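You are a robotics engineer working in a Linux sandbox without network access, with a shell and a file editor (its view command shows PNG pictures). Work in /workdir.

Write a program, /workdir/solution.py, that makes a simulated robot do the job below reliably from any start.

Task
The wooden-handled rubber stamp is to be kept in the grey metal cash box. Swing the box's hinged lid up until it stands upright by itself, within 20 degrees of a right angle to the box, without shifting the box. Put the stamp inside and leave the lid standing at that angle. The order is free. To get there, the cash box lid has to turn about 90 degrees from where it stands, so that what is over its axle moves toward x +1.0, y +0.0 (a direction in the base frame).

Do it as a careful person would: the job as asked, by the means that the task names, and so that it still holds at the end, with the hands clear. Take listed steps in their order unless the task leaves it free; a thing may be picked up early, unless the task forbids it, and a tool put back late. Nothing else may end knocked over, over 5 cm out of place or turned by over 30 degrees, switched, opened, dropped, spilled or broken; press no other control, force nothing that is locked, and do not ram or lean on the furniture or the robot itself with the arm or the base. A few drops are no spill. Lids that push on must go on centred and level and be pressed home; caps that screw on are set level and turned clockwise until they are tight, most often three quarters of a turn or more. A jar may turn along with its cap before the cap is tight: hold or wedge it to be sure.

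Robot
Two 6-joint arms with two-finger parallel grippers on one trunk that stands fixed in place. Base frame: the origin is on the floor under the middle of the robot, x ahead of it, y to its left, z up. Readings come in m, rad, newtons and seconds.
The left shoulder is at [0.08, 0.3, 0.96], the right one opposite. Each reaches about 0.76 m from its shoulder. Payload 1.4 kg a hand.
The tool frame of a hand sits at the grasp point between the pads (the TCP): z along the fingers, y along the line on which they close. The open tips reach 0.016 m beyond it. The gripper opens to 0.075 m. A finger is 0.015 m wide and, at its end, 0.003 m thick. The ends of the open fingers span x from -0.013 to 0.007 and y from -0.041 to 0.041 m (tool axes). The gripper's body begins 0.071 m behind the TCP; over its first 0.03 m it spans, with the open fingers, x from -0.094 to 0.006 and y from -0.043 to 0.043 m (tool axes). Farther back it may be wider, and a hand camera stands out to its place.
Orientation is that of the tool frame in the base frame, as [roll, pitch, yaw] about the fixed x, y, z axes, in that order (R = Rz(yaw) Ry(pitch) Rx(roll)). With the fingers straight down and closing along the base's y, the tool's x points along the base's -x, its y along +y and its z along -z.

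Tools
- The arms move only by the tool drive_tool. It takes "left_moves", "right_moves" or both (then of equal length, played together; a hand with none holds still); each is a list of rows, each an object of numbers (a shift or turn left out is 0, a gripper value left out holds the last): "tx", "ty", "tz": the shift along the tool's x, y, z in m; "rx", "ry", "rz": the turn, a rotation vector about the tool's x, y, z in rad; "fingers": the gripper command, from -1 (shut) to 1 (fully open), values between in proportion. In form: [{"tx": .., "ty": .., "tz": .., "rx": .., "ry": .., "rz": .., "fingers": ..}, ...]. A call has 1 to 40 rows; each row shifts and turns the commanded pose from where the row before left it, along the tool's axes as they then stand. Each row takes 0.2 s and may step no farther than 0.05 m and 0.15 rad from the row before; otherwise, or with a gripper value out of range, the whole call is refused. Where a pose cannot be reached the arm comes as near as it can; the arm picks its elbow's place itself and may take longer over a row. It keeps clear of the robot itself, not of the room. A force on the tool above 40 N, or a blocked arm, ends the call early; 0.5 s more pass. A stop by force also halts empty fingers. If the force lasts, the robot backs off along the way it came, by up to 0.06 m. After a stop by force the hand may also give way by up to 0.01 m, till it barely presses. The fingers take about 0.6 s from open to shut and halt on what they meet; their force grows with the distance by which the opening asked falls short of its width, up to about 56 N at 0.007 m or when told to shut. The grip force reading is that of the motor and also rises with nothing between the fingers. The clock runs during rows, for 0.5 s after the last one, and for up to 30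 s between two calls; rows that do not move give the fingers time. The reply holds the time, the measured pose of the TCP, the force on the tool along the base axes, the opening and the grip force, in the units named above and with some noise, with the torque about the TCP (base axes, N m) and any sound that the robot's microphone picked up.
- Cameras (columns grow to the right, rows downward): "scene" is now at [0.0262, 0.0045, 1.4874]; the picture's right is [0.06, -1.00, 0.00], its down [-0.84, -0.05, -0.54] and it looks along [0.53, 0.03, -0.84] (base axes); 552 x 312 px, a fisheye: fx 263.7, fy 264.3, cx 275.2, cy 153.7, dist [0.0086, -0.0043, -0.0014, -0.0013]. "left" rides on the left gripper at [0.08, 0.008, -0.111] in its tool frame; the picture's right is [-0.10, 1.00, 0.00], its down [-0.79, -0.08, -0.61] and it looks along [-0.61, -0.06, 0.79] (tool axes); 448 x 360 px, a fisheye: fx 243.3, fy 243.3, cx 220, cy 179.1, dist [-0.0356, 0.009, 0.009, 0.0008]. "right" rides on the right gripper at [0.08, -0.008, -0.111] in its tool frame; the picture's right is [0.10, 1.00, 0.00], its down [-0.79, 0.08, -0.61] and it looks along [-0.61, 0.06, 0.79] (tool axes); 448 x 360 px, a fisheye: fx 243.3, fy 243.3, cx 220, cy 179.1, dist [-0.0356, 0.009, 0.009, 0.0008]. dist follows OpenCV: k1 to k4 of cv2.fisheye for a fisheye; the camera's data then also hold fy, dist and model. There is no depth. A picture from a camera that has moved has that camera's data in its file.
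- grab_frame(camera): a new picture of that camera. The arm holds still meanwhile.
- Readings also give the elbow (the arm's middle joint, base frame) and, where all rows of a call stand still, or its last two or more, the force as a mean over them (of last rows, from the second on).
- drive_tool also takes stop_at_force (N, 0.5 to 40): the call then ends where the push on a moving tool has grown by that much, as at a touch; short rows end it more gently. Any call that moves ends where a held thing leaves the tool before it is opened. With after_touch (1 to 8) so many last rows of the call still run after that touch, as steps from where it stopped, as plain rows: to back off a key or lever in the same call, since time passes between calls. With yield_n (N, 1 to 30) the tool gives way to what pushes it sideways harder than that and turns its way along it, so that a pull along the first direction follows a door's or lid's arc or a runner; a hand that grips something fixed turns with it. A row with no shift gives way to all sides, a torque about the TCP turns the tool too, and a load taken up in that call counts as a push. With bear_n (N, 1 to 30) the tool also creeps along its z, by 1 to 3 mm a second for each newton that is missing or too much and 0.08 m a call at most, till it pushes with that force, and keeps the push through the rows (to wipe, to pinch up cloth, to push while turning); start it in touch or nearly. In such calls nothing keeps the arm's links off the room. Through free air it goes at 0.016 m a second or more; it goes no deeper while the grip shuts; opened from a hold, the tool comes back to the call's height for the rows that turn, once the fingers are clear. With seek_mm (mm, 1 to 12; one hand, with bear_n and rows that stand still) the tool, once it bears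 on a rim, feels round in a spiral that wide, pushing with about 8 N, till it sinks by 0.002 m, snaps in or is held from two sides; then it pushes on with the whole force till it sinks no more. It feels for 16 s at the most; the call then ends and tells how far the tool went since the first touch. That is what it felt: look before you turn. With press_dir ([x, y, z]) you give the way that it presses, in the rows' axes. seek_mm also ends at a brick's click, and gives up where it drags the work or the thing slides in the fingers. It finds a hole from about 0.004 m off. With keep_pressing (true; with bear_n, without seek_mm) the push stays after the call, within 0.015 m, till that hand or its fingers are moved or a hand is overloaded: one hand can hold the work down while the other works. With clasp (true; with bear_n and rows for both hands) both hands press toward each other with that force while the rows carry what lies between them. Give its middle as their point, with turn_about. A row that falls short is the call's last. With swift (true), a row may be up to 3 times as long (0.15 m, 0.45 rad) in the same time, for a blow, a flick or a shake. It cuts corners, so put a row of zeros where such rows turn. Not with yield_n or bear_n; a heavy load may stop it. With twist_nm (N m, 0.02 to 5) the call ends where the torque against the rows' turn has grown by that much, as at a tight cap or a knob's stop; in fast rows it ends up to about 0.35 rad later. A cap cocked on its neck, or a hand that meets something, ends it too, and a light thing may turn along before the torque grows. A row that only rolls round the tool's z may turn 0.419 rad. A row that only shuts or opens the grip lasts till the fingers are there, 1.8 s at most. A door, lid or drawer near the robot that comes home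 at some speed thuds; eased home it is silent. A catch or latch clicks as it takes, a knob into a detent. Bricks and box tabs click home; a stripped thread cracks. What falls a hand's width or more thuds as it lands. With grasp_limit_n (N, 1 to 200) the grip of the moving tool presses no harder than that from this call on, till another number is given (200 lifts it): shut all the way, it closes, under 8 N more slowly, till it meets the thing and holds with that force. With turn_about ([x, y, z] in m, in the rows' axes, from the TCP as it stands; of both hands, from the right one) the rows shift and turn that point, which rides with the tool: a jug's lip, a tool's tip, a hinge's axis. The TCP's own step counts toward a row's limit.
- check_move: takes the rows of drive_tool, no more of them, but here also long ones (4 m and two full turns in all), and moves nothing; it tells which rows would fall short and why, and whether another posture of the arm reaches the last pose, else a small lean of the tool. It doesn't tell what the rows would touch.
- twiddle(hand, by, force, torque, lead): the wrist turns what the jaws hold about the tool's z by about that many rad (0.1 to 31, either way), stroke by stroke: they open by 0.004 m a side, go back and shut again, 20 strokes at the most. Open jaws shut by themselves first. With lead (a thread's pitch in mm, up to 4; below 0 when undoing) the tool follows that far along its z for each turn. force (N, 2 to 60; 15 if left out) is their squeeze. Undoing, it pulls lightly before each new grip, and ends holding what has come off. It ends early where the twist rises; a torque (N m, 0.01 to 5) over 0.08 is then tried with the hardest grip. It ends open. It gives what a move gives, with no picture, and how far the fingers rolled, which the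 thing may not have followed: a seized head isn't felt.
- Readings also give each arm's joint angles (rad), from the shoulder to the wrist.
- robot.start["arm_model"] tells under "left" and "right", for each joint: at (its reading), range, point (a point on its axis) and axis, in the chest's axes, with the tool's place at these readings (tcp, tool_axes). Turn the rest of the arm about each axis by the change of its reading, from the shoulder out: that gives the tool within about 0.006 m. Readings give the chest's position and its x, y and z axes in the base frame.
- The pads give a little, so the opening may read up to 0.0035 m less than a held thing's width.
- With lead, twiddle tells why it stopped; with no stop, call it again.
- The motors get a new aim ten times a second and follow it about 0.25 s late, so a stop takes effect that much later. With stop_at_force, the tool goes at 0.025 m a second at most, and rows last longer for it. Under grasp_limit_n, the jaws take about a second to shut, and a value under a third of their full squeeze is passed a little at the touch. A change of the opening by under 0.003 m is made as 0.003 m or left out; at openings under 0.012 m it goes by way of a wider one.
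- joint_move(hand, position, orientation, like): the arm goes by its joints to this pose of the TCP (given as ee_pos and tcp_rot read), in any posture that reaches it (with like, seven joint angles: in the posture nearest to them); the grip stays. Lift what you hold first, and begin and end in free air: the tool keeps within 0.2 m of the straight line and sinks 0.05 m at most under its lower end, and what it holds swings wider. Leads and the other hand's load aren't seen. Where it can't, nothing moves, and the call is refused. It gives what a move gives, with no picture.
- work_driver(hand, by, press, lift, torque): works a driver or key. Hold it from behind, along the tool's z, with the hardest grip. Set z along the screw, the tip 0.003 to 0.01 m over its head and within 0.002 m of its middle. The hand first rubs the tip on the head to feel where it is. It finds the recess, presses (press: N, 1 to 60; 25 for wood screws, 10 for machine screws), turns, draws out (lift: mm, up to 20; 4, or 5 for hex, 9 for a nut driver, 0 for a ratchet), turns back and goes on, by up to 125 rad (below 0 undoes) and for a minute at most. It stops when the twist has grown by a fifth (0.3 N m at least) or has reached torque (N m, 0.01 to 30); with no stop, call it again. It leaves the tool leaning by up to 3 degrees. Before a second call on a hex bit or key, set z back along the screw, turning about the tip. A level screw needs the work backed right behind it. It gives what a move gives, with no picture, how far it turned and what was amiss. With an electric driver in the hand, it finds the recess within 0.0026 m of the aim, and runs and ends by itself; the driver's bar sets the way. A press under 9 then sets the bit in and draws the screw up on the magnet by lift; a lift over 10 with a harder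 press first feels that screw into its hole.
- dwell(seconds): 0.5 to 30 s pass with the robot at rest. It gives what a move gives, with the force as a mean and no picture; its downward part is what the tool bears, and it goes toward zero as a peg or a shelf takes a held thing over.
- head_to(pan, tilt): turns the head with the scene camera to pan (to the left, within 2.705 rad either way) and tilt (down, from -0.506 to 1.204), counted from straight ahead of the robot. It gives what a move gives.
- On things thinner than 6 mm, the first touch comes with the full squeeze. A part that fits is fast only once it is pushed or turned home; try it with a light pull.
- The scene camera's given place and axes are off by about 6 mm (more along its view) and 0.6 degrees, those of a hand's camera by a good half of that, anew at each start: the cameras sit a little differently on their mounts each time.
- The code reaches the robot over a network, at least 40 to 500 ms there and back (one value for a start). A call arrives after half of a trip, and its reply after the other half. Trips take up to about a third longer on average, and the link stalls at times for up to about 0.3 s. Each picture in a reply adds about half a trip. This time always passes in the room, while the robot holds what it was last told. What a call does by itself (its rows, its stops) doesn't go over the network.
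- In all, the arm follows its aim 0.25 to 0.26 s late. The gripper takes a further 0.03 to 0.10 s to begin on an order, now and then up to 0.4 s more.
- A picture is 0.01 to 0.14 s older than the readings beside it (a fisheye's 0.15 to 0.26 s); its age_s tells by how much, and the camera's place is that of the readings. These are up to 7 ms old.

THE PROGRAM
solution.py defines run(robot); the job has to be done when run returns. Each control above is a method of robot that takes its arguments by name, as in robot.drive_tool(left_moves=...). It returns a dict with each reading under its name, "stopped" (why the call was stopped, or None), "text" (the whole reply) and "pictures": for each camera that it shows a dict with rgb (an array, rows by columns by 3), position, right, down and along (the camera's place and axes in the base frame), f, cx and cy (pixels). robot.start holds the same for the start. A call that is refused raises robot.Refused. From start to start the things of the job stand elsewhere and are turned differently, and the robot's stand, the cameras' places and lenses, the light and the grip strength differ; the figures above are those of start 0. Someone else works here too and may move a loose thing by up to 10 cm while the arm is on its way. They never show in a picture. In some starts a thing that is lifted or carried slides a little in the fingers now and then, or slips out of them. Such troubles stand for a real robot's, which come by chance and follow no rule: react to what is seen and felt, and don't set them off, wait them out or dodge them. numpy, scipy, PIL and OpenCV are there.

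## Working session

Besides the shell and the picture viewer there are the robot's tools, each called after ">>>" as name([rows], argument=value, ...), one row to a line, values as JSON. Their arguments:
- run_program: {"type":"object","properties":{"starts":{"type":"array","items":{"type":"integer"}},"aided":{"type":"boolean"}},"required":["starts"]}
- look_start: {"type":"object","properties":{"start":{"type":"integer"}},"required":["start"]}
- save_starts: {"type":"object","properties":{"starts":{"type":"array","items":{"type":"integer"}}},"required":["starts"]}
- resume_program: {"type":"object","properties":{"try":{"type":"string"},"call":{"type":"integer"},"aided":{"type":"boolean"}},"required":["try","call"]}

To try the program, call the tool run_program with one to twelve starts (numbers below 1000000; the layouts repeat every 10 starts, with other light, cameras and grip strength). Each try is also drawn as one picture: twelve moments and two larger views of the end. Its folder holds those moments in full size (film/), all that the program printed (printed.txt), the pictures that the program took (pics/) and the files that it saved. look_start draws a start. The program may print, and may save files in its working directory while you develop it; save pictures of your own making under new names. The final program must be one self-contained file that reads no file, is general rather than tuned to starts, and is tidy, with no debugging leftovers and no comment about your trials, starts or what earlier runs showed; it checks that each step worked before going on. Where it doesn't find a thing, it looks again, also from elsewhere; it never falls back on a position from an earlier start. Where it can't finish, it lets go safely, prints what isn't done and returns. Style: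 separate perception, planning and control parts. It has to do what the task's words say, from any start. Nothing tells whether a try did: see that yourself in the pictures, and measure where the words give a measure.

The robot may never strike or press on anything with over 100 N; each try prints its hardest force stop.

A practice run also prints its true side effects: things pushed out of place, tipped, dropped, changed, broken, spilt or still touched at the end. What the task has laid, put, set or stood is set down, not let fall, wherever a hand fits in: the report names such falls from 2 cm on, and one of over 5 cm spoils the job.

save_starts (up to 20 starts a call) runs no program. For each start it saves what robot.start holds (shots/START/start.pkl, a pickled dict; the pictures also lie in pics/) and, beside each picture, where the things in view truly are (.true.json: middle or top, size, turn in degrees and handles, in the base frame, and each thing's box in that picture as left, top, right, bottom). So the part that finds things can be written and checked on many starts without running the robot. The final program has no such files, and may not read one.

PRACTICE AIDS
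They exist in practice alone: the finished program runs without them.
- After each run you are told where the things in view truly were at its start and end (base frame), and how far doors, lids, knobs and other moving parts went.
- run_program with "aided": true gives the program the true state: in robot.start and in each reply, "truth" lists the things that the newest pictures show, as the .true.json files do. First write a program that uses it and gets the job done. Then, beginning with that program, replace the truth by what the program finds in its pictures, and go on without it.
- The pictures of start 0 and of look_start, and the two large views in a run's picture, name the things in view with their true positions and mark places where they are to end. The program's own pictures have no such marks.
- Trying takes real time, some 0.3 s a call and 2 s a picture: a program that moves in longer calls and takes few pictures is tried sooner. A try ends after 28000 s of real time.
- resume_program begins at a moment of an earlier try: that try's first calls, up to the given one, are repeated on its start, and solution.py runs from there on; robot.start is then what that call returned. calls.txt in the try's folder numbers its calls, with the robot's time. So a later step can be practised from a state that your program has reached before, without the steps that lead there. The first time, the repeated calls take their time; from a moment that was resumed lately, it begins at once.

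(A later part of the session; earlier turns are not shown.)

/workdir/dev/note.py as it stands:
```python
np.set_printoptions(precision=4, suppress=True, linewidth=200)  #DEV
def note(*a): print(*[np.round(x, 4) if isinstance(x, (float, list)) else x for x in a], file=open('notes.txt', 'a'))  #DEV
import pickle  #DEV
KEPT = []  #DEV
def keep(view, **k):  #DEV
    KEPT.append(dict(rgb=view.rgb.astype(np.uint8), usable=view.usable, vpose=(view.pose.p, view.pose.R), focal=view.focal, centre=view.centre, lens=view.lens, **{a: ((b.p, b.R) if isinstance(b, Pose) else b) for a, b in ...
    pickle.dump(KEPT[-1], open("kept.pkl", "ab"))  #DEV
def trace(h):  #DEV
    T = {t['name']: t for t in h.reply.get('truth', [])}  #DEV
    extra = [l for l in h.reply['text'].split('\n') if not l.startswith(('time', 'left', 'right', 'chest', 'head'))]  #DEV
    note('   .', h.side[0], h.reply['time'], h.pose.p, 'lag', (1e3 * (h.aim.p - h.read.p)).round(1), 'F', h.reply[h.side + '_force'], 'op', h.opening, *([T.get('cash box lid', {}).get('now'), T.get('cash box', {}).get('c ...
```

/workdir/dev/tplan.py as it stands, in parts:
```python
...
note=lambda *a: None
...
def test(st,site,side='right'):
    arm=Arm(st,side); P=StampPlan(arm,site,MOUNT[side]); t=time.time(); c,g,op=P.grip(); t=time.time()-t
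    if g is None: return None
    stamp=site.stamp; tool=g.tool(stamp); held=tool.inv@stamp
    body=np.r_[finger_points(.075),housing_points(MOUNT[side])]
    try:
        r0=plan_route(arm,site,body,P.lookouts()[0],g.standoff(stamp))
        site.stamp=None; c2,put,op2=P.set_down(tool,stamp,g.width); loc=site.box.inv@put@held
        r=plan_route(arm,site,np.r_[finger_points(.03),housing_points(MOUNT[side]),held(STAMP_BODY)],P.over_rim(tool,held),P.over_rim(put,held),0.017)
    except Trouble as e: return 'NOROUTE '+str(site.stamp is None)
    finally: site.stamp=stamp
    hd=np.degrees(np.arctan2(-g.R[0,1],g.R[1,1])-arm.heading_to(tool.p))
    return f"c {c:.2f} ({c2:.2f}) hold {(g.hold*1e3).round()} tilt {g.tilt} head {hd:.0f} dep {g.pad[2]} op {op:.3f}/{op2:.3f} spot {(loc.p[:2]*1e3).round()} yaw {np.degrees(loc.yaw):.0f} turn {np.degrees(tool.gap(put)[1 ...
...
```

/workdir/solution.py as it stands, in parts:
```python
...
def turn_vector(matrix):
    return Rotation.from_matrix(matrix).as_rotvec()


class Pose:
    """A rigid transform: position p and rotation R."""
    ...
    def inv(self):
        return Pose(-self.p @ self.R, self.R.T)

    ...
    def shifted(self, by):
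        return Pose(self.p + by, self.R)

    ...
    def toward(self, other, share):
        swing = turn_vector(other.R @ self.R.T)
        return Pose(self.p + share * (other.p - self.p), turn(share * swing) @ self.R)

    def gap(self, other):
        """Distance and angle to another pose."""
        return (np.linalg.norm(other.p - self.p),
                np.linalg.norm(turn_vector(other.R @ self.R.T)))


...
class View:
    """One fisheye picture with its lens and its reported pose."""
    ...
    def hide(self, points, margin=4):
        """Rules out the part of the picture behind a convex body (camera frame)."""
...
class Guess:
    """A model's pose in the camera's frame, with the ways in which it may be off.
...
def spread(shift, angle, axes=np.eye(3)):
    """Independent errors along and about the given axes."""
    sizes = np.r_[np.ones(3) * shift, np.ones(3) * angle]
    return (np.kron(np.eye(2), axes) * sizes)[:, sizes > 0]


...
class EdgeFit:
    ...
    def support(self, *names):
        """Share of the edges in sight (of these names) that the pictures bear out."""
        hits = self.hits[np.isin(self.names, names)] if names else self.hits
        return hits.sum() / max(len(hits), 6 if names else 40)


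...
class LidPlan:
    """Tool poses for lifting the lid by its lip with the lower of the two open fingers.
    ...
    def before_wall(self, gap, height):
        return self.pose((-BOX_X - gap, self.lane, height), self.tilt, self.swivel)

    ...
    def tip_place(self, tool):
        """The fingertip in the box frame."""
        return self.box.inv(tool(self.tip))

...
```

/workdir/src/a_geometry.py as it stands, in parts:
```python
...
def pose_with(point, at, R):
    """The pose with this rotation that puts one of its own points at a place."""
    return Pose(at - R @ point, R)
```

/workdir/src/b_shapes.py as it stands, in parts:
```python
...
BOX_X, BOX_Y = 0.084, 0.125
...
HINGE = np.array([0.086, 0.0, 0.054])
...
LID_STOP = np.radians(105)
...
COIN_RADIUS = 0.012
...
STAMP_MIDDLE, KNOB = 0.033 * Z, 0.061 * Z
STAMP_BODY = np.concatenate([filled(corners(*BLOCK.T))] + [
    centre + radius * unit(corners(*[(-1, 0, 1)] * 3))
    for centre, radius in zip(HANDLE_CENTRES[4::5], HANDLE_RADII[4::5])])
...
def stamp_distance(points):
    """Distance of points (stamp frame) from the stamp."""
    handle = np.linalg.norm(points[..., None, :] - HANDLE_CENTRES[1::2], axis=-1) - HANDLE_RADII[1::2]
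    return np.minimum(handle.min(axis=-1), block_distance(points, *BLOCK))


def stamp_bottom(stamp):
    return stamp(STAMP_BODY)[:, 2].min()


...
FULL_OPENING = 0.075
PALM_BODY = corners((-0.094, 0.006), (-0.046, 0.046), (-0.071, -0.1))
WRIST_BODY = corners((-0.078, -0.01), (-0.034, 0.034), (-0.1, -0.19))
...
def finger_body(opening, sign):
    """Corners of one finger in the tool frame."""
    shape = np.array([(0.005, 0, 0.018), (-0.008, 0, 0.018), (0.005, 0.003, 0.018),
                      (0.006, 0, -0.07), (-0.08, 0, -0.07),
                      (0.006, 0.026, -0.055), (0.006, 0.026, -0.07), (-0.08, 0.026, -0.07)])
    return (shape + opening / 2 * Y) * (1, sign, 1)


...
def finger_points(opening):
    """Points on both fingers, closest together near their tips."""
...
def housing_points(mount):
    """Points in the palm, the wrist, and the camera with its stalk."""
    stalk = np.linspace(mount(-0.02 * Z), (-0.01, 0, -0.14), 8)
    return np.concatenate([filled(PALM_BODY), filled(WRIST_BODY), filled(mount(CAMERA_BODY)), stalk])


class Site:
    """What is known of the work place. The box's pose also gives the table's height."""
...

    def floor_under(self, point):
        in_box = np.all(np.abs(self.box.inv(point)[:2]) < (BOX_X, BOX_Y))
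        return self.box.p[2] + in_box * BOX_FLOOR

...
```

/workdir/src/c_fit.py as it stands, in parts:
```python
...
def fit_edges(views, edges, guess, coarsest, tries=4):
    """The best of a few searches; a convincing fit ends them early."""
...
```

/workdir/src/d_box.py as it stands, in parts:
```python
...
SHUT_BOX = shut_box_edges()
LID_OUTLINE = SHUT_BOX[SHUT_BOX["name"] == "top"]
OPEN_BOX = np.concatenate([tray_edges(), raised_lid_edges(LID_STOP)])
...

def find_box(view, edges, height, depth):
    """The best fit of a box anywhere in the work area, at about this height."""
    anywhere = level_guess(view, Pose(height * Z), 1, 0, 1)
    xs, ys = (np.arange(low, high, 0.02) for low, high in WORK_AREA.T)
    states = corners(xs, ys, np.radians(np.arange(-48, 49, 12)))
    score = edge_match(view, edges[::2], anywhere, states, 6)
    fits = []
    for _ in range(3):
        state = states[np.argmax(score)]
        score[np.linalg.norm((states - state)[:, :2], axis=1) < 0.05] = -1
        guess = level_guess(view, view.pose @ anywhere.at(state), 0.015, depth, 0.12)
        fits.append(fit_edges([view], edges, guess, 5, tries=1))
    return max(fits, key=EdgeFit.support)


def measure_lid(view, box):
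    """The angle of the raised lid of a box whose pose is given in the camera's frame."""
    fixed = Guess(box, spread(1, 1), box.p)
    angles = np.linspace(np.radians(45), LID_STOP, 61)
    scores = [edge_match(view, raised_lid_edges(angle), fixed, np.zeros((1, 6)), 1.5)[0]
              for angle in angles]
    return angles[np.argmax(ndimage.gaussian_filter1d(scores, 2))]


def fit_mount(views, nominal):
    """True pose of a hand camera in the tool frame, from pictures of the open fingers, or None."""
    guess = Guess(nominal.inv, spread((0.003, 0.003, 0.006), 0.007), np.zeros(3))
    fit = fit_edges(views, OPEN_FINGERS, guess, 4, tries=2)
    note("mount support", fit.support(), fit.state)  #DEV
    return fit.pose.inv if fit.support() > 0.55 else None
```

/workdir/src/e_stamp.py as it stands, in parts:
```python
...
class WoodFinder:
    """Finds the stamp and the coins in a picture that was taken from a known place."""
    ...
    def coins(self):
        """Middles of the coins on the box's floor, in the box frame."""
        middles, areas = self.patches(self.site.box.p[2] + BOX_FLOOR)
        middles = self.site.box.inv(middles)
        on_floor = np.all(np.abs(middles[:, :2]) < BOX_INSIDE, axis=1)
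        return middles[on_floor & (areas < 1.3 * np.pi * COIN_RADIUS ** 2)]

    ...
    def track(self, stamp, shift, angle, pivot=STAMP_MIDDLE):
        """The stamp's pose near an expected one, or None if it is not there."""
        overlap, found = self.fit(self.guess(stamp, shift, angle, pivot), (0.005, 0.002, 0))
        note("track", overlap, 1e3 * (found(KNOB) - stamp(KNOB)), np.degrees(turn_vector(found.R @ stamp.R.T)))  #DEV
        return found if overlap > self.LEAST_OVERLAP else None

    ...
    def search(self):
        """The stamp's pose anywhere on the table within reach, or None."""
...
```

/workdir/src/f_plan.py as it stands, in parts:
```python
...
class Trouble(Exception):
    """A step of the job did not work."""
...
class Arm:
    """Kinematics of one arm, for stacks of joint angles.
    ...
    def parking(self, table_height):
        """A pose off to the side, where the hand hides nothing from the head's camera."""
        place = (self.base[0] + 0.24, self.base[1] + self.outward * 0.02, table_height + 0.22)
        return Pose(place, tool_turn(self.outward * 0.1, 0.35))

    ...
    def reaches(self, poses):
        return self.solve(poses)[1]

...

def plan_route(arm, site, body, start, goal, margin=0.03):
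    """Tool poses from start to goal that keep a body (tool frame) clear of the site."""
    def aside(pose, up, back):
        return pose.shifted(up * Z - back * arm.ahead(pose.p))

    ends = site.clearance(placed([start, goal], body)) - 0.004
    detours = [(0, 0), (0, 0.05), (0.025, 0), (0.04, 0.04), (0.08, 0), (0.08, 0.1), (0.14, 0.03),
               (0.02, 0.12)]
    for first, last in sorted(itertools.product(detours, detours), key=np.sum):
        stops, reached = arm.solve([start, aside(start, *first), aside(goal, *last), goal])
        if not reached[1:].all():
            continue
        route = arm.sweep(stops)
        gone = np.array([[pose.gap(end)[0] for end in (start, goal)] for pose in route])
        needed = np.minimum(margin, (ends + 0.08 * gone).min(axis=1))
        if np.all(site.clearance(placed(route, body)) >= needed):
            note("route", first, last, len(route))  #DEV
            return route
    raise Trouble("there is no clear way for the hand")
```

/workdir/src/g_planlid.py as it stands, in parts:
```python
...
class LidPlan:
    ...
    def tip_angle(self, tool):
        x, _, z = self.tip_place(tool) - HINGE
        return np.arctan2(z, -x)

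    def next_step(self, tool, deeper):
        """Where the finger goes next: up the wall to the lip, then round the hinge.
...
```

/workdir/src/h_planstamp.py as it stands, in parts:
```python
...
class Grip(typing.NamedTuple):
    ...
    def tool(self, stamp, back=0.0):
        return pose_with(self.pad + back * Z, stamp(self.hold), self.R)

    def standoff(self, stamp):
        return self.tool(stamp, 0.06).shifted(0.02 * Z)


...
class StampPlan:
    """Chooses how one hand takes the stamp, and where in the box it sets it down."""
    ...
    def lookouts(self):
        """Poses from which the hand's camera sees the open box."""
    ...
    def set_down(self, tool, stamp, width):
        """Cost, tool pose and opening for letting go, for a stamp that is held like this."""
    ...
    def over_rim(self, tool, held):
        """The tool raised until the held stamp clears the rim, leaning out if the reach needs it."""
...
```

```bash
cd /workdir && cat > src/j_control.py <<'E'
# =============================================================================
# Control: the head and one hand
# =============================================================================

class Head:
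    """Brings the site up to date from the head's camera."""

    GAZES = [(0.0, 0.9), (-0.3, 0.8), (0.3, 1.0)]
    TABLE_HEIGHTS = (0.76, 0.86, 0.66)

    def __init__(self, robot, site):
        self.robot, self.site = robot, site

    def look(self, pan, tilt):
        self.robot.head_to(pan=pan, tilt=tilt)
        self.robot.dwell(seconds=0.5)
        view = View(self.robot.grab_frame(camera="scene")["pictures"]["scene"])
        keep(view, side="scene")  #DEV
        return view

    def see_box(self, view):
        site = self.site
        heights, depth = (self.TABLE_HEIGHTS, 0.06) if site.box is None else ([site.box.p[2]], 0.005)
        for height in heights:
            found = find_box(view, height, depth)
            if found is not None:
                site.box, site.lid = found
                note("box", site.box.p, np.degrees(site.box.yaw), np.degrees(site.lid))  #DEV
                return True
        return False

    def survey(self):
        """Finds the box, its lid's angle, the coins and the stamp, looking around if need be."""
        site, box_seen = self.site, False
        site.stamp = None
        for gaze in self.GAZES:
            view = self.look(*gaze)
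            if self.see_box(view):
                box_seen = True
                finder = WoodFinder(view, view.pose, site)
                if site.lid_stands:
                    site.add_coins(finder.coins())
                site.stamp = finder.search()
                if site.stamp is not None:
                    note("stamp", site.stamp.p, site.stamp.R[2], "coins", site.coins[:, :2].ravel())  #DEV
                    return
        if not box_seen:
            raise Trouble("the box is not to be seen")


class Hand:
    """Drives one hand and keeps track of where it truly is.

    Three poses differ on this soft arm: `aim` is commanded, `read` is what the motors report
    and `pose` is that reading corrected by what the hand's camera saw of the box.
    """

    def __init__(self, robot, side, site):
        self.robot, self.side, self.site = robot, side, site
        self.arm = Arm(robot.start, side)
        self.take(robot.start)
        self.aim = self.read
        self.parked, self.calibrated = True, False
        self.finger_views = []
        self.mount = self.read.inv @ self.grab().pose

    def take(self, reply):
        R = Rotation.from_euler("xyz", reply[self.side + "_tcp_rot"]).as_matrix()
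        self.read = Pose(reply[self.side + "_ee_pos"], R)
        self.opening = reply[self.side + "_opening"]
        self.reply = reply  #DEV

    @property
    def pose(self):
        return Pose(self.read.p + self.arm.drift, self.read.R @ self.arm.twist)

    @property
    def camera(self):
        return self.pose @ self.mount

    def as_read(self, pose):
        return Pose(pose.p - self.arm.drift, pose.R @ self.arm.twist.T)

    def grab(self):
        picture = self.robot.grab_frame(camera=self.side)["pictures"][self.side]
        if not self.calibrated and self.opening > FULL_OPENING - 0.001:
            self.finger_views.append(View(picture))
        return View(picture)

    def look(self):
        """A picture of the hand's camera in which the hand itself is ruled out."""
        view = self.grab()
        if not self.calibrated and len(self.finger_views) > 1:
            mount = fit_mount(self.finger_views[-3:], self.mount)
            if mount is not None:
                self.mount, self.calibrated = mount, True
        for body in (finger_body(self.opening, -1), finger_body(self.opening, 1),
                     PALM_BODY, WRIST_BODY):
            view.hide(self.mount.inv(body))
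        keep(view, side=self.side, pose=self.pose, read=self.read, mount=self.mount, opening=self.opening, truth=self.reply.get("truth"), box=self.site.box, stamp=self.site.stamp, coins=self.site.coins)  #DEV
        return view

    def fit_box(self, view, near):
        shift, angle, coarsest = (0.004, 0.014, 3) if near else (0.014, 0.06, 8)
        guess = Guess(self.camera.inv @ self.site.box, spread(shift, angle), self.mount.inv.p)
        return fit_box(view, self.site.lid, guess, coarsest)

    def locate(self, view, near=True):
        """Corrects the hand's pose by where the box appears. Tells whether the box was seen."""
        box = (near and self.fit_box(view, near=True)) or self.fit_box(view, near=False)
        if box is not None:
            pose = self.site.box @ box.inv @ self.mount.inv
            self.arm.drift, self.arm.twist = pose.p - self.read.p, self.read.R.T @ pose.R
            note("locate", self.arm.drift * 1e3, np.degrees(turn_vector(self.arm.twist)))  #DEV
        return box is not None

    def locate_from(self, lookouts):
        """Goes from lookout to lookout until both the fingers and the box have been seen."""
        if self.opening < FULL_OPENING - 0.001:
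            self.set_fingers(FULL_OPENING)
        for lookout in itertools.compress(lookouts, self.arm.reaches(lookouts)):
            self.travel(lookout)
            if self.locate(self.look(), near=False) and self.calibrated:
                return
        raise Trouble(f"the {self.side} hand does not see the box where it was")

    def send(self, rows):
        for first in range(0, len(rows), 40):
            reply = self.robot.drive_tool(**{self.side + "_moves": rows[first:first + 40]})
            self.take(reply)
            trace(self)  #DEV
            if reply["stopped"]:
                self.aim = self.read
                raise Trouble(f"the {self.side} hand was stopped: {reply['stopped']}")

    def drive(self, aims, stride):
        """Moves the aim through poses, by `stride` metres a row at most, then lets it rest."""
        rows = []
        for goal in aims:
            start = self.aim
            distance, angle = start.gap(goal)
            count = max(1, int(np.ceil(max(distance / stride, angle / (4 * stride)))))
            for share in np.arange(1, count + 1) / count:
                step = self.aim.inv @ start.toward(goal, share)
                values = np.r_[step.p, turn_vector(step.R)].tolist()
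                rows.append(dict(zip(("tx", "ty", "tz", "rx", "ry", "rz"), values)))
                self.aim = start.toward(goal, share)
        self.parked = False
        self.send(rows + [{"tx": 0.0}])

    def move(self, poses, stride):
        self.drive([self.as_read(pose) for pose in poses], stride)

    def move_on(self, goal, point, stride=0.008):
        """Moves the aim by what a point of the tool lacks to its goal; the arm's lag carries over."""
        R = self.as_read(goal).R
        self.drive([pose_with(point, self.aim(point) + goal(point) - self.pose(point), R)], stride)

    def travel(self, goal, held=None):
        """Goes to a pose through free air, slowly if the stamp is held."""
        body = [finger_points(self.opening), housing_points(self.mount)]
        margin, stride = 0.03, 0.035
        if held is not None:
            body.append(held(STAMP_BODY))
            margin, stride = 0.017, 0.02
        self.move(plan_route(self.arm, self.site, np.concatenate(body), self.pose, goal, margin), stride)

    def park(self):
        if not self.parked:
            self.travel(self.arm.parking(self.site.box.p[2]))
            self.parked = True

    def set_fingers(self, opening):
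        self.send([{"fingers": float(2 * opening / FULL_OPENING - 1)}] * 3)


E
cat > src/k_job.py <<'E'
# =============================================================================
# Control: the steps of the job
# =============================================================================

def reach_under_lip(hand, plan):
    """Brings the finger to the front wall below the lip, checking its place on the way."""
    hand.move([plan.before_wall(0.04, 0.06), plan.before_wall(0.028, 0.036)], 0.02)
    for _ in range(5):
        if not hand.locate(hand.look()):
            raise Trouble("the box is not where it was")
        x, y, z = plan.tip_place(hand.pose)
        if x > -BOX_X - 0.015 and abs(y - plan.lane) < 0.005 and 0.036 < z < 0.05:
            hand.move_on(plan.before_wall(0.001, 0.048), plan.tip, 0.004)
            return
        hand.move_on(plan.before_wall(0.01, 0.042), plan.tip)
    raise Trouble("the finger does not get below the lip")


def swing_lid(hand, plan, deeper):
    """Lifts the lid step by step until it is past its balance."""
    lid_came = False
    for _ in range(45):
        hand.move_on(plan.next_step(hand.pose, deeper), plan.tip)
        angle = plan.tip_angle(hand.pose)
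        note("tip", 1e3 * (plan.tip_place(hand.pose) + BOX_X * X), np.degrees(angle), 1e3 * np.linalg.norm((plan.tip_place(hand.pose) - HINGE)[::2]))  #DEV
        if angle > plan.END_ANGLE - 0.02:
            return
        if hand.aim.gap(hand.read)[0] > 0.06:
            break
        if angle > np.radians(12) and not lid_came:
            lid_came = hand.fit_box(hand.look(), near=True) is None
            if not lid_came:
                raise Trouble("the finger slid off the lip")
    raise Trouble("the lid does not give")


def open_lid(hand, site, deeper):
    plan = LidPlan(hand.arm, site.box)
    hand.locate_from(plan.lookouts())
    try:
        reach_under_lip(hand, plan)
        swing_lid(hand, plan, deeper)
        site.lid = LID_STOP
    finally:
        back = hand.pose.shifted(site.box.R @ (-0.1 if site.lid else -0.04, 0, 0))
        hand.move([back], 0.02)


class Transfer:
    """Takes the stamp from where it rests and sets it down in the box, with one hand."""

    def __init__(self, hand, site):
        self.hand, self.site = hand, site
        self.plan = StampPlan(hand.arm, site, hand.mount)
        self.grip = self.held = None

    def run(self):
        hand = self.hand
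        hand.locate_from(self.plan.lookouts())
        self.approach()
        try:
            self.close_in()
            self.grasp()
            self.carry()
            self.lower()
        finally:
            self.leave()

    def finder(self):
        return WoodFinder(self.hand.look(), self.hand.camera, self.site)

    def accept(self, stamp):
        """Takes over the resting stamp's pose; its floor tells how high the hand truly is."""
        if stamp is None:
            raise Trouble("the stamp is not where it was")
        rise = np.clip(self.site.floor_under(stamp(STAMP_MIDDLE)) - stamp_bottom(stamp), -0.01, 0.01)
        self.hand.arm.drift = self.hand.arm.drift + rise * Z
        self.site.stamp = stamp.shifted(rise * Z)
        note("accept", self.site.stamp.p, rise)  #DEV

    def approach(self):
        """Goes to stand off from the stamp, and follows if it has been moved meanwhile."""
        for _ in range(5):
            expected = self.site.stamp
            _, self.grip, opening = self.plan.grip()
            if self.grip is None:
                raise Trouble("the hand cannot get at the stamp")
            note("grip", self.grip.hold, self.grip.tilt, self.grip.pad, opening)  #DEV
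            self.hand.travel(self.grip.standoff(expected))
            self.accept(self.finder().search())
            if stamp_distance(expected.inv(self.site.stamp(STAMP_BODY))).max() < 0.008:
                self.hand.set_fingers(opening)
                return
        raise Trouble("the stamp does not stay in one place")

    def close_in(self):
        """Brings the open fingers round the stamp, looking after every step."""
        hand, grip = self.hand, self.grip
        for back in (0.035, 0.015, 0, 0, 0, 0):
            hand.move_on(grip.tool(self.site.stamp, back), grip.pad)
            self.accept(self.finder().track(self.site.stamp, 0.005, 0.03))
            miss = np.abs(hand.pose.inv(self.site.stamp(grip.hold)) - grip.pad)
            note("miss", back, 1e3 * (hand.pose.inv(self.site.stamp(grip.hold)) - grip.pad))  #DEV
            if np.all(miss < (0.004, 0.003, 0.004)):
                return
        if np.any(miss > 0.007):
            raise Trouble("the fingers do not get round the stamp")

    @property
    def holding(self):
        return self.held is not None and self.hand.opening > 0.008

    def grasp(self):
        self.hand.set_fingers(0.0)
        self.origin = self.hand.pose
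        self.held = self.hand.pose.inv @ self.site.stamp
        self.site.stamp = None
        self.check_hold()

    def check_hold(self):
        """Sees how the stamp sits in the fingers. Gives the picture, with the stamp ruled out."""
        if not self.holding:
            raise Trouble("the fingers are empty")
        finder = self.finder()
        stamp = finder.track(self.hand.pose @ self.held, 0.004, 0.15, self.grip.hold)
        if stamp is not None:
            self.held = self.hand.pose.inv @ stamp
        note("held", 1e3 * self.held(self.grip.hold), (self.hand.pose @ self.held).R[2], stamp_bottom(self.hand.pose @ self.held) - self.site.box.p[2])  #DEV
        finder.view.hide((self.hand.mount.inv @ self.held)(STAMP_BODY[::2]))
        return finder.view

    def carry(self):
        """Lifts the stamp and brings it over a free spot in the box."""
        hand, plan = self.hand, self.plan
        hand.move([plan.over_rim(hand.pose, self.held)], 0.012)
        self.check_hold()
        self.choose_spot()
        hand.travel(plan.over_rim(self.target @ self.held.inv, self.held), self.held)
        if not hand.locate(self.check_hold()):
            raise Trouble("the box is not where it was")

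    def choose_spot(self):
        pose = self.hand.pose
        cost, tool, self.release = self.plan.set_down(pose, pose @ self.held, self.grip.width)
        if not np.isfinite(cost):
            raise Trouble("the stamp does not go into the box as it is held")
        self.target = tool @ self.held
        note("spot", cost, self.site.box.inv(self.target.p), self.release)  #DEV

    def lower(self):
        hand = self.hand
        for _ in range(14):
            stamp = hand.pose @ self.held
            height = stamp_bottom(stamp) - stamp_bottom(self.target)
            off = np.linalg.norm((stamp.p - self.target.p)[:2])
            note("lower", height, 1e3 * (stamp.p - self.target.p), np.degrees(turn_vector(stamp.R @ self.target.R.T)))  #DEV
            if height < 0.002:
                break
            goal = height if off > 0.007 and height > 0.05 else max(height - 0.022, -0.003)
            hand.move_on(self.target.shifted(goal * Z) @ self.held.inv, self.held.p)
            hand.locate(self.check_hold())
        hand.set_fingers(self.release)
        self.site.stamp, self.held = hand.pose @ self.held, None

    def leave(self):
        hand = self.hand
        if self.held is not None and not self.holding:
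            hand.set_fingers(0.06)
        hand.move([hand.pose.shifted(0.055 * Z - 0.02 * hand.pose.R[:, 2])], 0.012)


def run(robot):
    site = Site()
    head = Head(robot, site)
    hands = [Hand(robot, side, site) for side in ("left", "right")]
    lid_tries = 0
    for _ in range(6):
        try:
            for hand in hands:
                hand.park()
            head.survey()
            if not site.lid_stands:
                lid_tries += 1
                open_lid(hands[0], site, 0.0007 * (lid_tries - 1))
            elif site.stamp_stored:
                print("Done: the stamp is in the box and the lid stands open.")
                return
            else:
                Transfer(hands[1], site).run()
        except Trouble as trouble:
            print(f"Setback: {trouble}.")
            note("TROUBLE", trouble)  #DEV
E
python - <<'E'
s=open('src/d_box.py').read()
old=s[s.index('def find_box'):s.index('def measure_lid')]
new=old.replace('def find_box(view, edges, height, depth):','def scan_table(view, edges, height, depth):').replace('The best fit of a box anywhere in the work area, at about this height.','The best fit of a model anywhere in the work area, at about this height.')
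s=s.replace(old,new)
s=s.replace('def fit_mount','''def find_box(view, height, depth):
    """The box's pose and its lid's angle in a picture of the whole table, or None."""
    fit = scan_table(view, OPEN_BOX, height, depth)
    if fit.support() > 0.66 and fit.support("lid") > 0.55:
        return view.pose @ fit.pose, measure_lid(view, fit.pose)
    fit = scan_table(view, LID_OUTLINE, height, depth)
    return (view.pose @ fit.pose, 0.0) if fit.support() > 0.75 else None


def fit_box(view, lid, guess, coarsest):
    """The box's pose in the frame of a hand's camera, or None if it is not there like that."""
    fit = fit_edges([view], OPEN_BOX if lid else SHUT_BOX, guess, coarsest)
    parts = [fit.support("rim")] if lid else [fit.support("top"), fit.support("lip", "seam")]
    note("box parts", parts)  #DEV
    return fit.pose if fit.support() > 0.72 and min(parts) > 0.6 else None


def fit_mount''')
open('src/d_box.py','w').write(s)
s=open('src/b_shapes.py').read()
s=s.replace('''    def floor_under(self''','''    def add_coins(self, coins):
        known = np.linalg.norm(coins[:, None] - self.coins, axis=-1) < 1.5 * COIN_RADIUS
        self.coins = np.concatenate([self.coins, coins[~known.any(axis=1)]])

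    def floor_under(self''')
open('src/b_shapes.py','w').write(s)
s=open('src/f_plan.py').read(); open('src/f_plan.py','w').write(s.replace("margin=0.03)","margin)"))
E
sed -i 's/g.standoff(stamp))/g.standoff(stamp),0.03)/' dev/tplan.py
cat > dev/build.sh <<'E'
#!/bin/bash
# dev/build.sh dev|final
cd /workdir
if [ "$1" = final ]; then cat src/*.py | grep -v '#DEV$' > solution.py; else cat src/*.py dev/note.py $2 > solution.py; fi
python -m py_compile solution.py && rm -rf __pycache__ && wc -l solution.py
E
chmod +x dev/build.sh; dev/build.sh dev
```

```text
1456 solution.py
```

>>> run_program(starts=[1,3,5], aided=true)

```text
start 1: the program ran to its end; ended at 149 s after 71 calls; force stops 0; side effects: none; picture: runs/010_start1/film.png
truly, at the start (base frame, m): cash box lid middle [0.598, 0.15, 0.836], turned to -0.0 degrees (shut 0.0, open 105.0); rubber stamp middle [0.65, -0.163, 0.799], turned -25.0 degrees; cash box middle [0.6, 0.15, 0.786], turned -90.0 degrees
truly, at the end (base frame, m): cash box lid middle [0.73, 0.15, 0.894], turned to 105.0 degrees (shut 0.0, open 105.0); rubber stamp middle [0.564, 0.059, 0.803], turned 12.0 degrees; cash box middle [0.6, 0.15, 0.786], turned -90.0 degrees; coin middle [0.58, 0.2, 0.765], turned -90.0 degrees; coin middle [0.575, 0.12, 0.765], turned -10.0 degrees; coin middle [0.61, 0.165, 0.765], turned -50.0 degrees; coin middle [0.615, 0.09, 0.765], turned 30.0 degrees
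truly, parts that move: cash box lid turns from 0 (shut) to 105 (open) degrees: -0 at the start, -0 to 105 on the way, 105 at the end; tweezers leg turns from 0 (shut) to 5 (open) degrees: -0 at the start, -0 to -0 on the way, -0 at the end; holder jaw slides from 0 (shut) to 45 (open) mm: 0 at the start, 0 to 0 on the way, 0 at the end
Done: the stamp is in the box and the lid stands open.

start 3: the program ran to its end; ended at 163 s after 70 calls; force stops 0; side effects: none; picture: runs/010_start3/film.png
truly, at the start (base frame, m): cash box lid middle [0.598, 0.15, 0.836], turned to -0.0 degrees (shut 0.0, open 105.0); rubber stamp middle [0.711, -0.085, 0.799], turned 19.0 degrees; cash box middle [0.6, 0.15, 0.786], turned -90.0 degrees
truly, at the end (base frame, m): cash box lid middle [0.73, 0.15, 0.894], turned to 105.0 degrees (shut 0.0, open 105.0); rubber stamp middle [0.56, 0.069, 0.803], turned 28.0 degrees; cash box middle [0.6, 0.15, 0.786], turned -90.0 degrees; coin middle [0.58, 0.2, 0.765], turned -90.0 degrees; coin middle [0.575, 0.12, 0.765], turned -10.0 degrees; coin middle [0.61, 0.165, 0.765], turned -50.0 degrees; coin middle [0.616, 0.09, 0.765], turned 30.0 degrees
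truly, parts that move: cash box lid turns from 0 (shut) to 105 (open) degrees: -0 at the start, -0 to 105 on the way, 105 at the end; tweezers leg turns from 0 (shut) to 5 (open) degrees: -0 at the start, -0 to -0 on the way, -0 at the end; holder clamp knob turns from 0 (shut) to 5400 (open) degrees: 0 at the start, 0 to 0 on the way, 0 at the end
Done: the stamp is in the box and the lid stands open.

start 5: the program ran to its end; ended at 168 s after 71 calls; force stops 0; side effects: none; picture: runs/010_start5/film.png
truly, at the start (base frame, m): cash box lid middle [0.598, 0.15, 0.836], turned to -0.0 degrees (shut 0.0, open 105.0); rubber stamp middle [0.664, -0.042, 0.799], turned 86.0 degrees; cash box middle [0.6, 0.15, 0.786], turned -90.0 degrees
truly, at the end (base frame, m): cash box lid middle [0.731, 0.15, 0.894], turned to 105.0 degrees (shut 0.0, open 105.0); rubber stamp middle [0.56, 0.071, 0.803], turned 128.0 degrees; cash box middle [0.601, 0.15, 0.786], turned -90.0 degrees; coin middle [0.581, 0.2, 0.765], turned -90.0 degrees; coin middle [0.576, 0.12, 0.765], turned -10.0 degrees; coin middle [0.611, 0.165, 0.765], turned -50.0 degrees
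truly, parts that move: cash box lid turns from 0 (shut) to 105 (open) degrees: -0 at the start, -0 to 105 on the way, 105 at the end; tweezers leg turns from 0 (shut) to 5 (open) degrees: -0 at the start, -0 to -0 on the way, -0 at the end
Done: the stamp is in the box and the lid stands open.
```

```bash
cd /workdir && ls && wc -l src/*.py && cat src/a_geometry.py src/b_shapes.py
```

```text
dev
notes.txt
pics
runs
shots
solution.py
src
start0
view
   82 src/a_geometry.py
  146 src/b_shapes.py
  251 src/c_fit.py
  133 src/d_box.py
  137 src/e_stamp.py
  107 src/f_plan.py
   67 src/g_planlid.py
  154 src/h_planstamp.py
  176 src/j_control.py
  192 src/k_job.py
 1445 total
import copy
import functools
import itertools
import typing

import cv2
import numpy as np
from scipy import ndimage
from scipy.optimize import least_squares
from scipy.spatial.transform import Rotation

# =============================================================================
# Geometry
# =============================================================================

X, Y, Z = np.eye(3)


def unit(v):
    v = np.asarray(v, float)
    return v / (np.linalg.norm(v, axis=-1, keepdims=True) + 1e-12)


def turn(vector):
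    """Rotation matrix (or matrices) of a rotation vector."""
    return Rotation.from_rotvec(vector).as_matrix()


def turn_vector(matrix):
    return Rotation.from_matrix(matrix).as_rotvec()


def swing(a, b):
    """Rotation vector of the least turn that takes one direction to another."""
    axis = np.cross(a, b)
    return unit(axis) * np.arctan2(np.linalg.norm(axis), np.dot(a, b))


class Pose:
    """A rigid transform: position p and rotation R."""

    def __init__(self, p=(0, 0, 0), R=np.eye(3)):
        self.p = np.array(p, float)
        self.R = np.array(R, float)

    def __matmul__(self, other):
        return Pose(self(other.p), self.R @ other.R)

    def __call__(self, points):
        return np.asarray(points, float) @ self.R.T + self.p

    @property
    def inv(self):
        return Pose(-self.p @ self.R, self.R.T)

    @property
    def yaw(self):
        return np.arctan2(self.R[1, 0], self.R[0, 0])

    def shifted(self, by):
        return Pose(self.p + by, self.R)

    def nudged(self, step, about):
        """Turned by step[3:] about a point, then shifted by step[:3]."""
        R = turn(step[3:])
        return Pose(R @ (self.p - about) + about + step[:3], R @ self.R)

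    def toward(self, other, share):
        whole = turn_vector(other.R @ self.R.T)
        return Pose(self.p + share * (other.p - self.p), turn(share * whole) @ self.R)

    def gap(self, other):
        """Distance and angle to another pose."""
        return (np.linalg.norm(other.p - self.p),
                np.linalg.norm(turn_vector(other.R @ self.R.T)))


def pose_with(point, at, R):
    """The pose with this rotation that puts one of its own points at a place."""
    return Pose(at - R @ point, R)


# =============================================================================
# Shapes of the things and of the hand (metres)
# =============================================================================

def corners(xs, ys, zs):
    return np.array(list(itertools.product(xs, ys, zs)))


def filled(body):
    """Points that fill a convex body given by its corners."""
    pairs = np.array(list(itertools.combinations(body, 2)))
    between = [pairs[:, 0] * share + pairs[:, 1] * (1 - share) for share in (0.25, 0.5, 0.75)]
    return np.concatenate([body] + between)


def block_distance(points, low, high):
    """Distance of points from an axis-aligned block, below 0 inside it."""
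    beyond = np.maximum(np.subtract(low, points), np.subtract(points, high))
    return np.linalg.norm(np.maximum(beyond, 0), axis=-1) + np.minimum(beyond.max(axis=-1), 0)


# Box frame: origin under its middle on the table, x toward the hinge, z up.
BOX_X, BOX_Y = 0.084, 0.125
BOX_INSIDE = np.array([0.080, 0.121])
BOX_WALL, BOX_FLOOR, BOX_RIM = 0.003, 0.004, 0.053
HINGE = np.array([0.086, 0.0, 0.054])
LID_TOP, CARRY_HANDLE_TOP = 0.082, 0.099
LID_STOP = np.radians(105)
LIP_Y, LIP_UNDERSIDE, LIP_DEPTH = 0.035, 0.056, 0.007
COIN_RADIUS = 0.012


def lid_at(angle):
    """Where points of the shut lid go, in the box frame, when it is opened by an angle."""
    return Pose().nudged(np.r_[0, 0, 0, angle * Y], HINGE)


# Stamp frame: origin under its middle, x along the block, z up the handle, the label toward -y.
BLOCK = np.array([(-0.031, -0.0155, 0.0), (0.031, 0.0155, 0.0205)])
BLOCK_WOOD = BLOCK + [(0, 0, 0.004), (0, 0, 0)]
LABEL = np.array([(-0.025, -0.0155, 0.005), (0.025, -0.0155, 0.0163)])
# The turned handle is a row of balls.
HANDLE_CENTRES = np.outer([24, 28, 32, 36, 40, 44.5, 49.5, 54, 59, 62.5], 0.001 * Z)
HANDLE_RADII = np.array([8.4, 8.2, 7.7, 7.4, 7.9, 9.3, 11.1, 12.8, 14.5, 15.7]) * 0.001
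STAMP_MIDDLE, KNOB = 0.033 * Z, 0.061 * Z
STAMP_BODY = np.concatenate([filled(corners(*BLOCK.T))] + [
    centre + radius * unit(corners(*[(-1, 0, 1)] * 3))
    for centre, radius in zip(HANDLE_CENTRES[4::5], HANDLE_RADII[4::5])])
# What points up when it rests: on its rubber, on a long side, or on an end and the knob.
RESTING_UPS = unit([Z, Y, -Y, (0.946, 0, -0.324), (-0.946, 0, -0.324)])


def stamp_distance(points):
    """Distance of points (stamp frame) from the stamp."""
    handle = np.linalg.norm(points[..., None, :] - HANDLE_CENTRES[1::2], axis=-1) - HANDLE_RADII[1::2]
    return np.minimum(handle.min(axis=-1), block_distance(points, *BLOCK))


def stamp_bottom(stamp):
    return stamp(STAMP_BODY)[:, 2].min()


def levelling(stamp):
    """The least turn, as a rotation vector, after which the stamp would rest on a level floor."""
    ups = RESTING_UPS @ stamp.R.T
    return swing(ups[np.argmax(ups[:, 2])], Z)


# Tool frame: the end of a finger's inner face when the jaws are shut, and the middle of the pads.
FINGERTIP = np.array([-0.001, 0.0, 0.018])
PAD = np.array([-0.002, 0.0, 0.0])
FULL_OPENING = 0.075
PALM_BODY = corners((-0.094, 0.006), (-0.046, 0.046), (-0.071, -0.1))
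WRIST_BODY = corners((-0.078, -0.01), (-0.034, 0.034), (-0.1, -0.19))
CAMERA_BODY = corners((-0.02, 0.02), (-0.02, 0.02), (-0.035, 0.002))


def finger_body(opening, sign):
    """Corners of one finger in the tool frame."""
    shape = np.array([(0.005, 0, 0.018), (-0.008, 0, 0.018), (0.005, 0.003, 0.018),
                      (0.006, 0, -0.07), (-0.08, 0, -0.07),
                      (0.006, 0.026, -0.055), (0.006, 0.026, -0.07), (-0.08, 0.026, -0.07)])
    return (shape + opening / 2 * Y) * (1, sign, 1)


@functools.lru_cache(maxsize=32)
def finger_points(opening):
    """Points on both fingers, closest together near their tips."""
    shares = np.array([0, 0.08, 0.17, 0.28, 0.42, 0.6, 0.8, 1])[:, None, None]
    points = []
    for sign in (-1, 1):
        body = finger_body(opening, sign)
        tips, roots = body[[0, 1, 2, 1, 1]], np.r_[body[[3, 4, 5, 7]], [body[3:5].mean(axis=0)]]
        points.append((tips + shares * (roots - tips)).reshape(-1, 3))
    return np.concatenate(points)


def housing_points(mount):
    """Points in the palm, the wrist, and the camera with its stalk."""
    stalk = np.linspace(mount(-0.02 * Z), (-0.01, 0, -0.14), 8)
    return np.concatenate([filled(PALM_BODY), filled(WRIST_BODY), filled(mount(CAMERA_BODY)), stalk])


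class Site:
    """What is known of the work place. The box's pose also gives the table's height."""

    def __init__(self):
        self.box = self.stamp = None
        self.lid = 0.0
        self.coins = np.zeros((0, 3))

    @property
    def lid_stands(self):
        return abs(self.lid - np.pi / 2) <= np.radians(20)

    @property
    def stamp_stored(self):
        if self.stamp is None:
            return False
        body = self.box.inv(self.stamp(STAMP_BODY))
        within_walls = np.all(np.abs(body[:, :2]) < BOX_INSIDE + 0.015)
        return within_walls and body[:, 2].min() < BOX_RIM / 2

    def add_coins(self, coins):
        known = np.linalg.norm(coins[:, None] - self.coins, axis=-1) < 1.5 * COIN_RADIUS
        self.coins = np.concatenate([self.coins, coins[~known.any(axis=1)]])

    def floor_under(self, point):
        in_box = np.all(np.abs(self.box.inv(point)[:2]) < (BOX_X, BOX_Y))
        return self.box.p[2] + in_box * BOX_FLOOR

    def clearance(self, points):
        """Least distance of points from the table, the box, its lid and the resting stamp."""
        local = self.box.inv(points)
        from_wall = np.abs(block_distance(local[..., :2], (-BOX_X, -BOX_Y), (BOX_X, BOX_Y)))
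        on_lid = lid_at(self.lid).inv(local)
        distances = [
            local[..., 2],
            np.hypot(from_wall, np.maximum(local[..., 2] - BOX_RIM, 0)) - BOX_WALL,
            block_distance(on_lid, (-BOX_X - LIP_DEPTH, -BOX_Y, BOX_RIM), (BOX_X, BOX_Y, LID_TOP)),
            block_distance(on_lid, (-0.008, -0.06, LID_TOP), (0.008, 0.06, CARRY_HANDLE_TOP))]
        if self.stamp is not None:
            distances.append(stamp_distance(self.stamp.inv(points)))
        return np.min(distances, axis=(0, -1))
```

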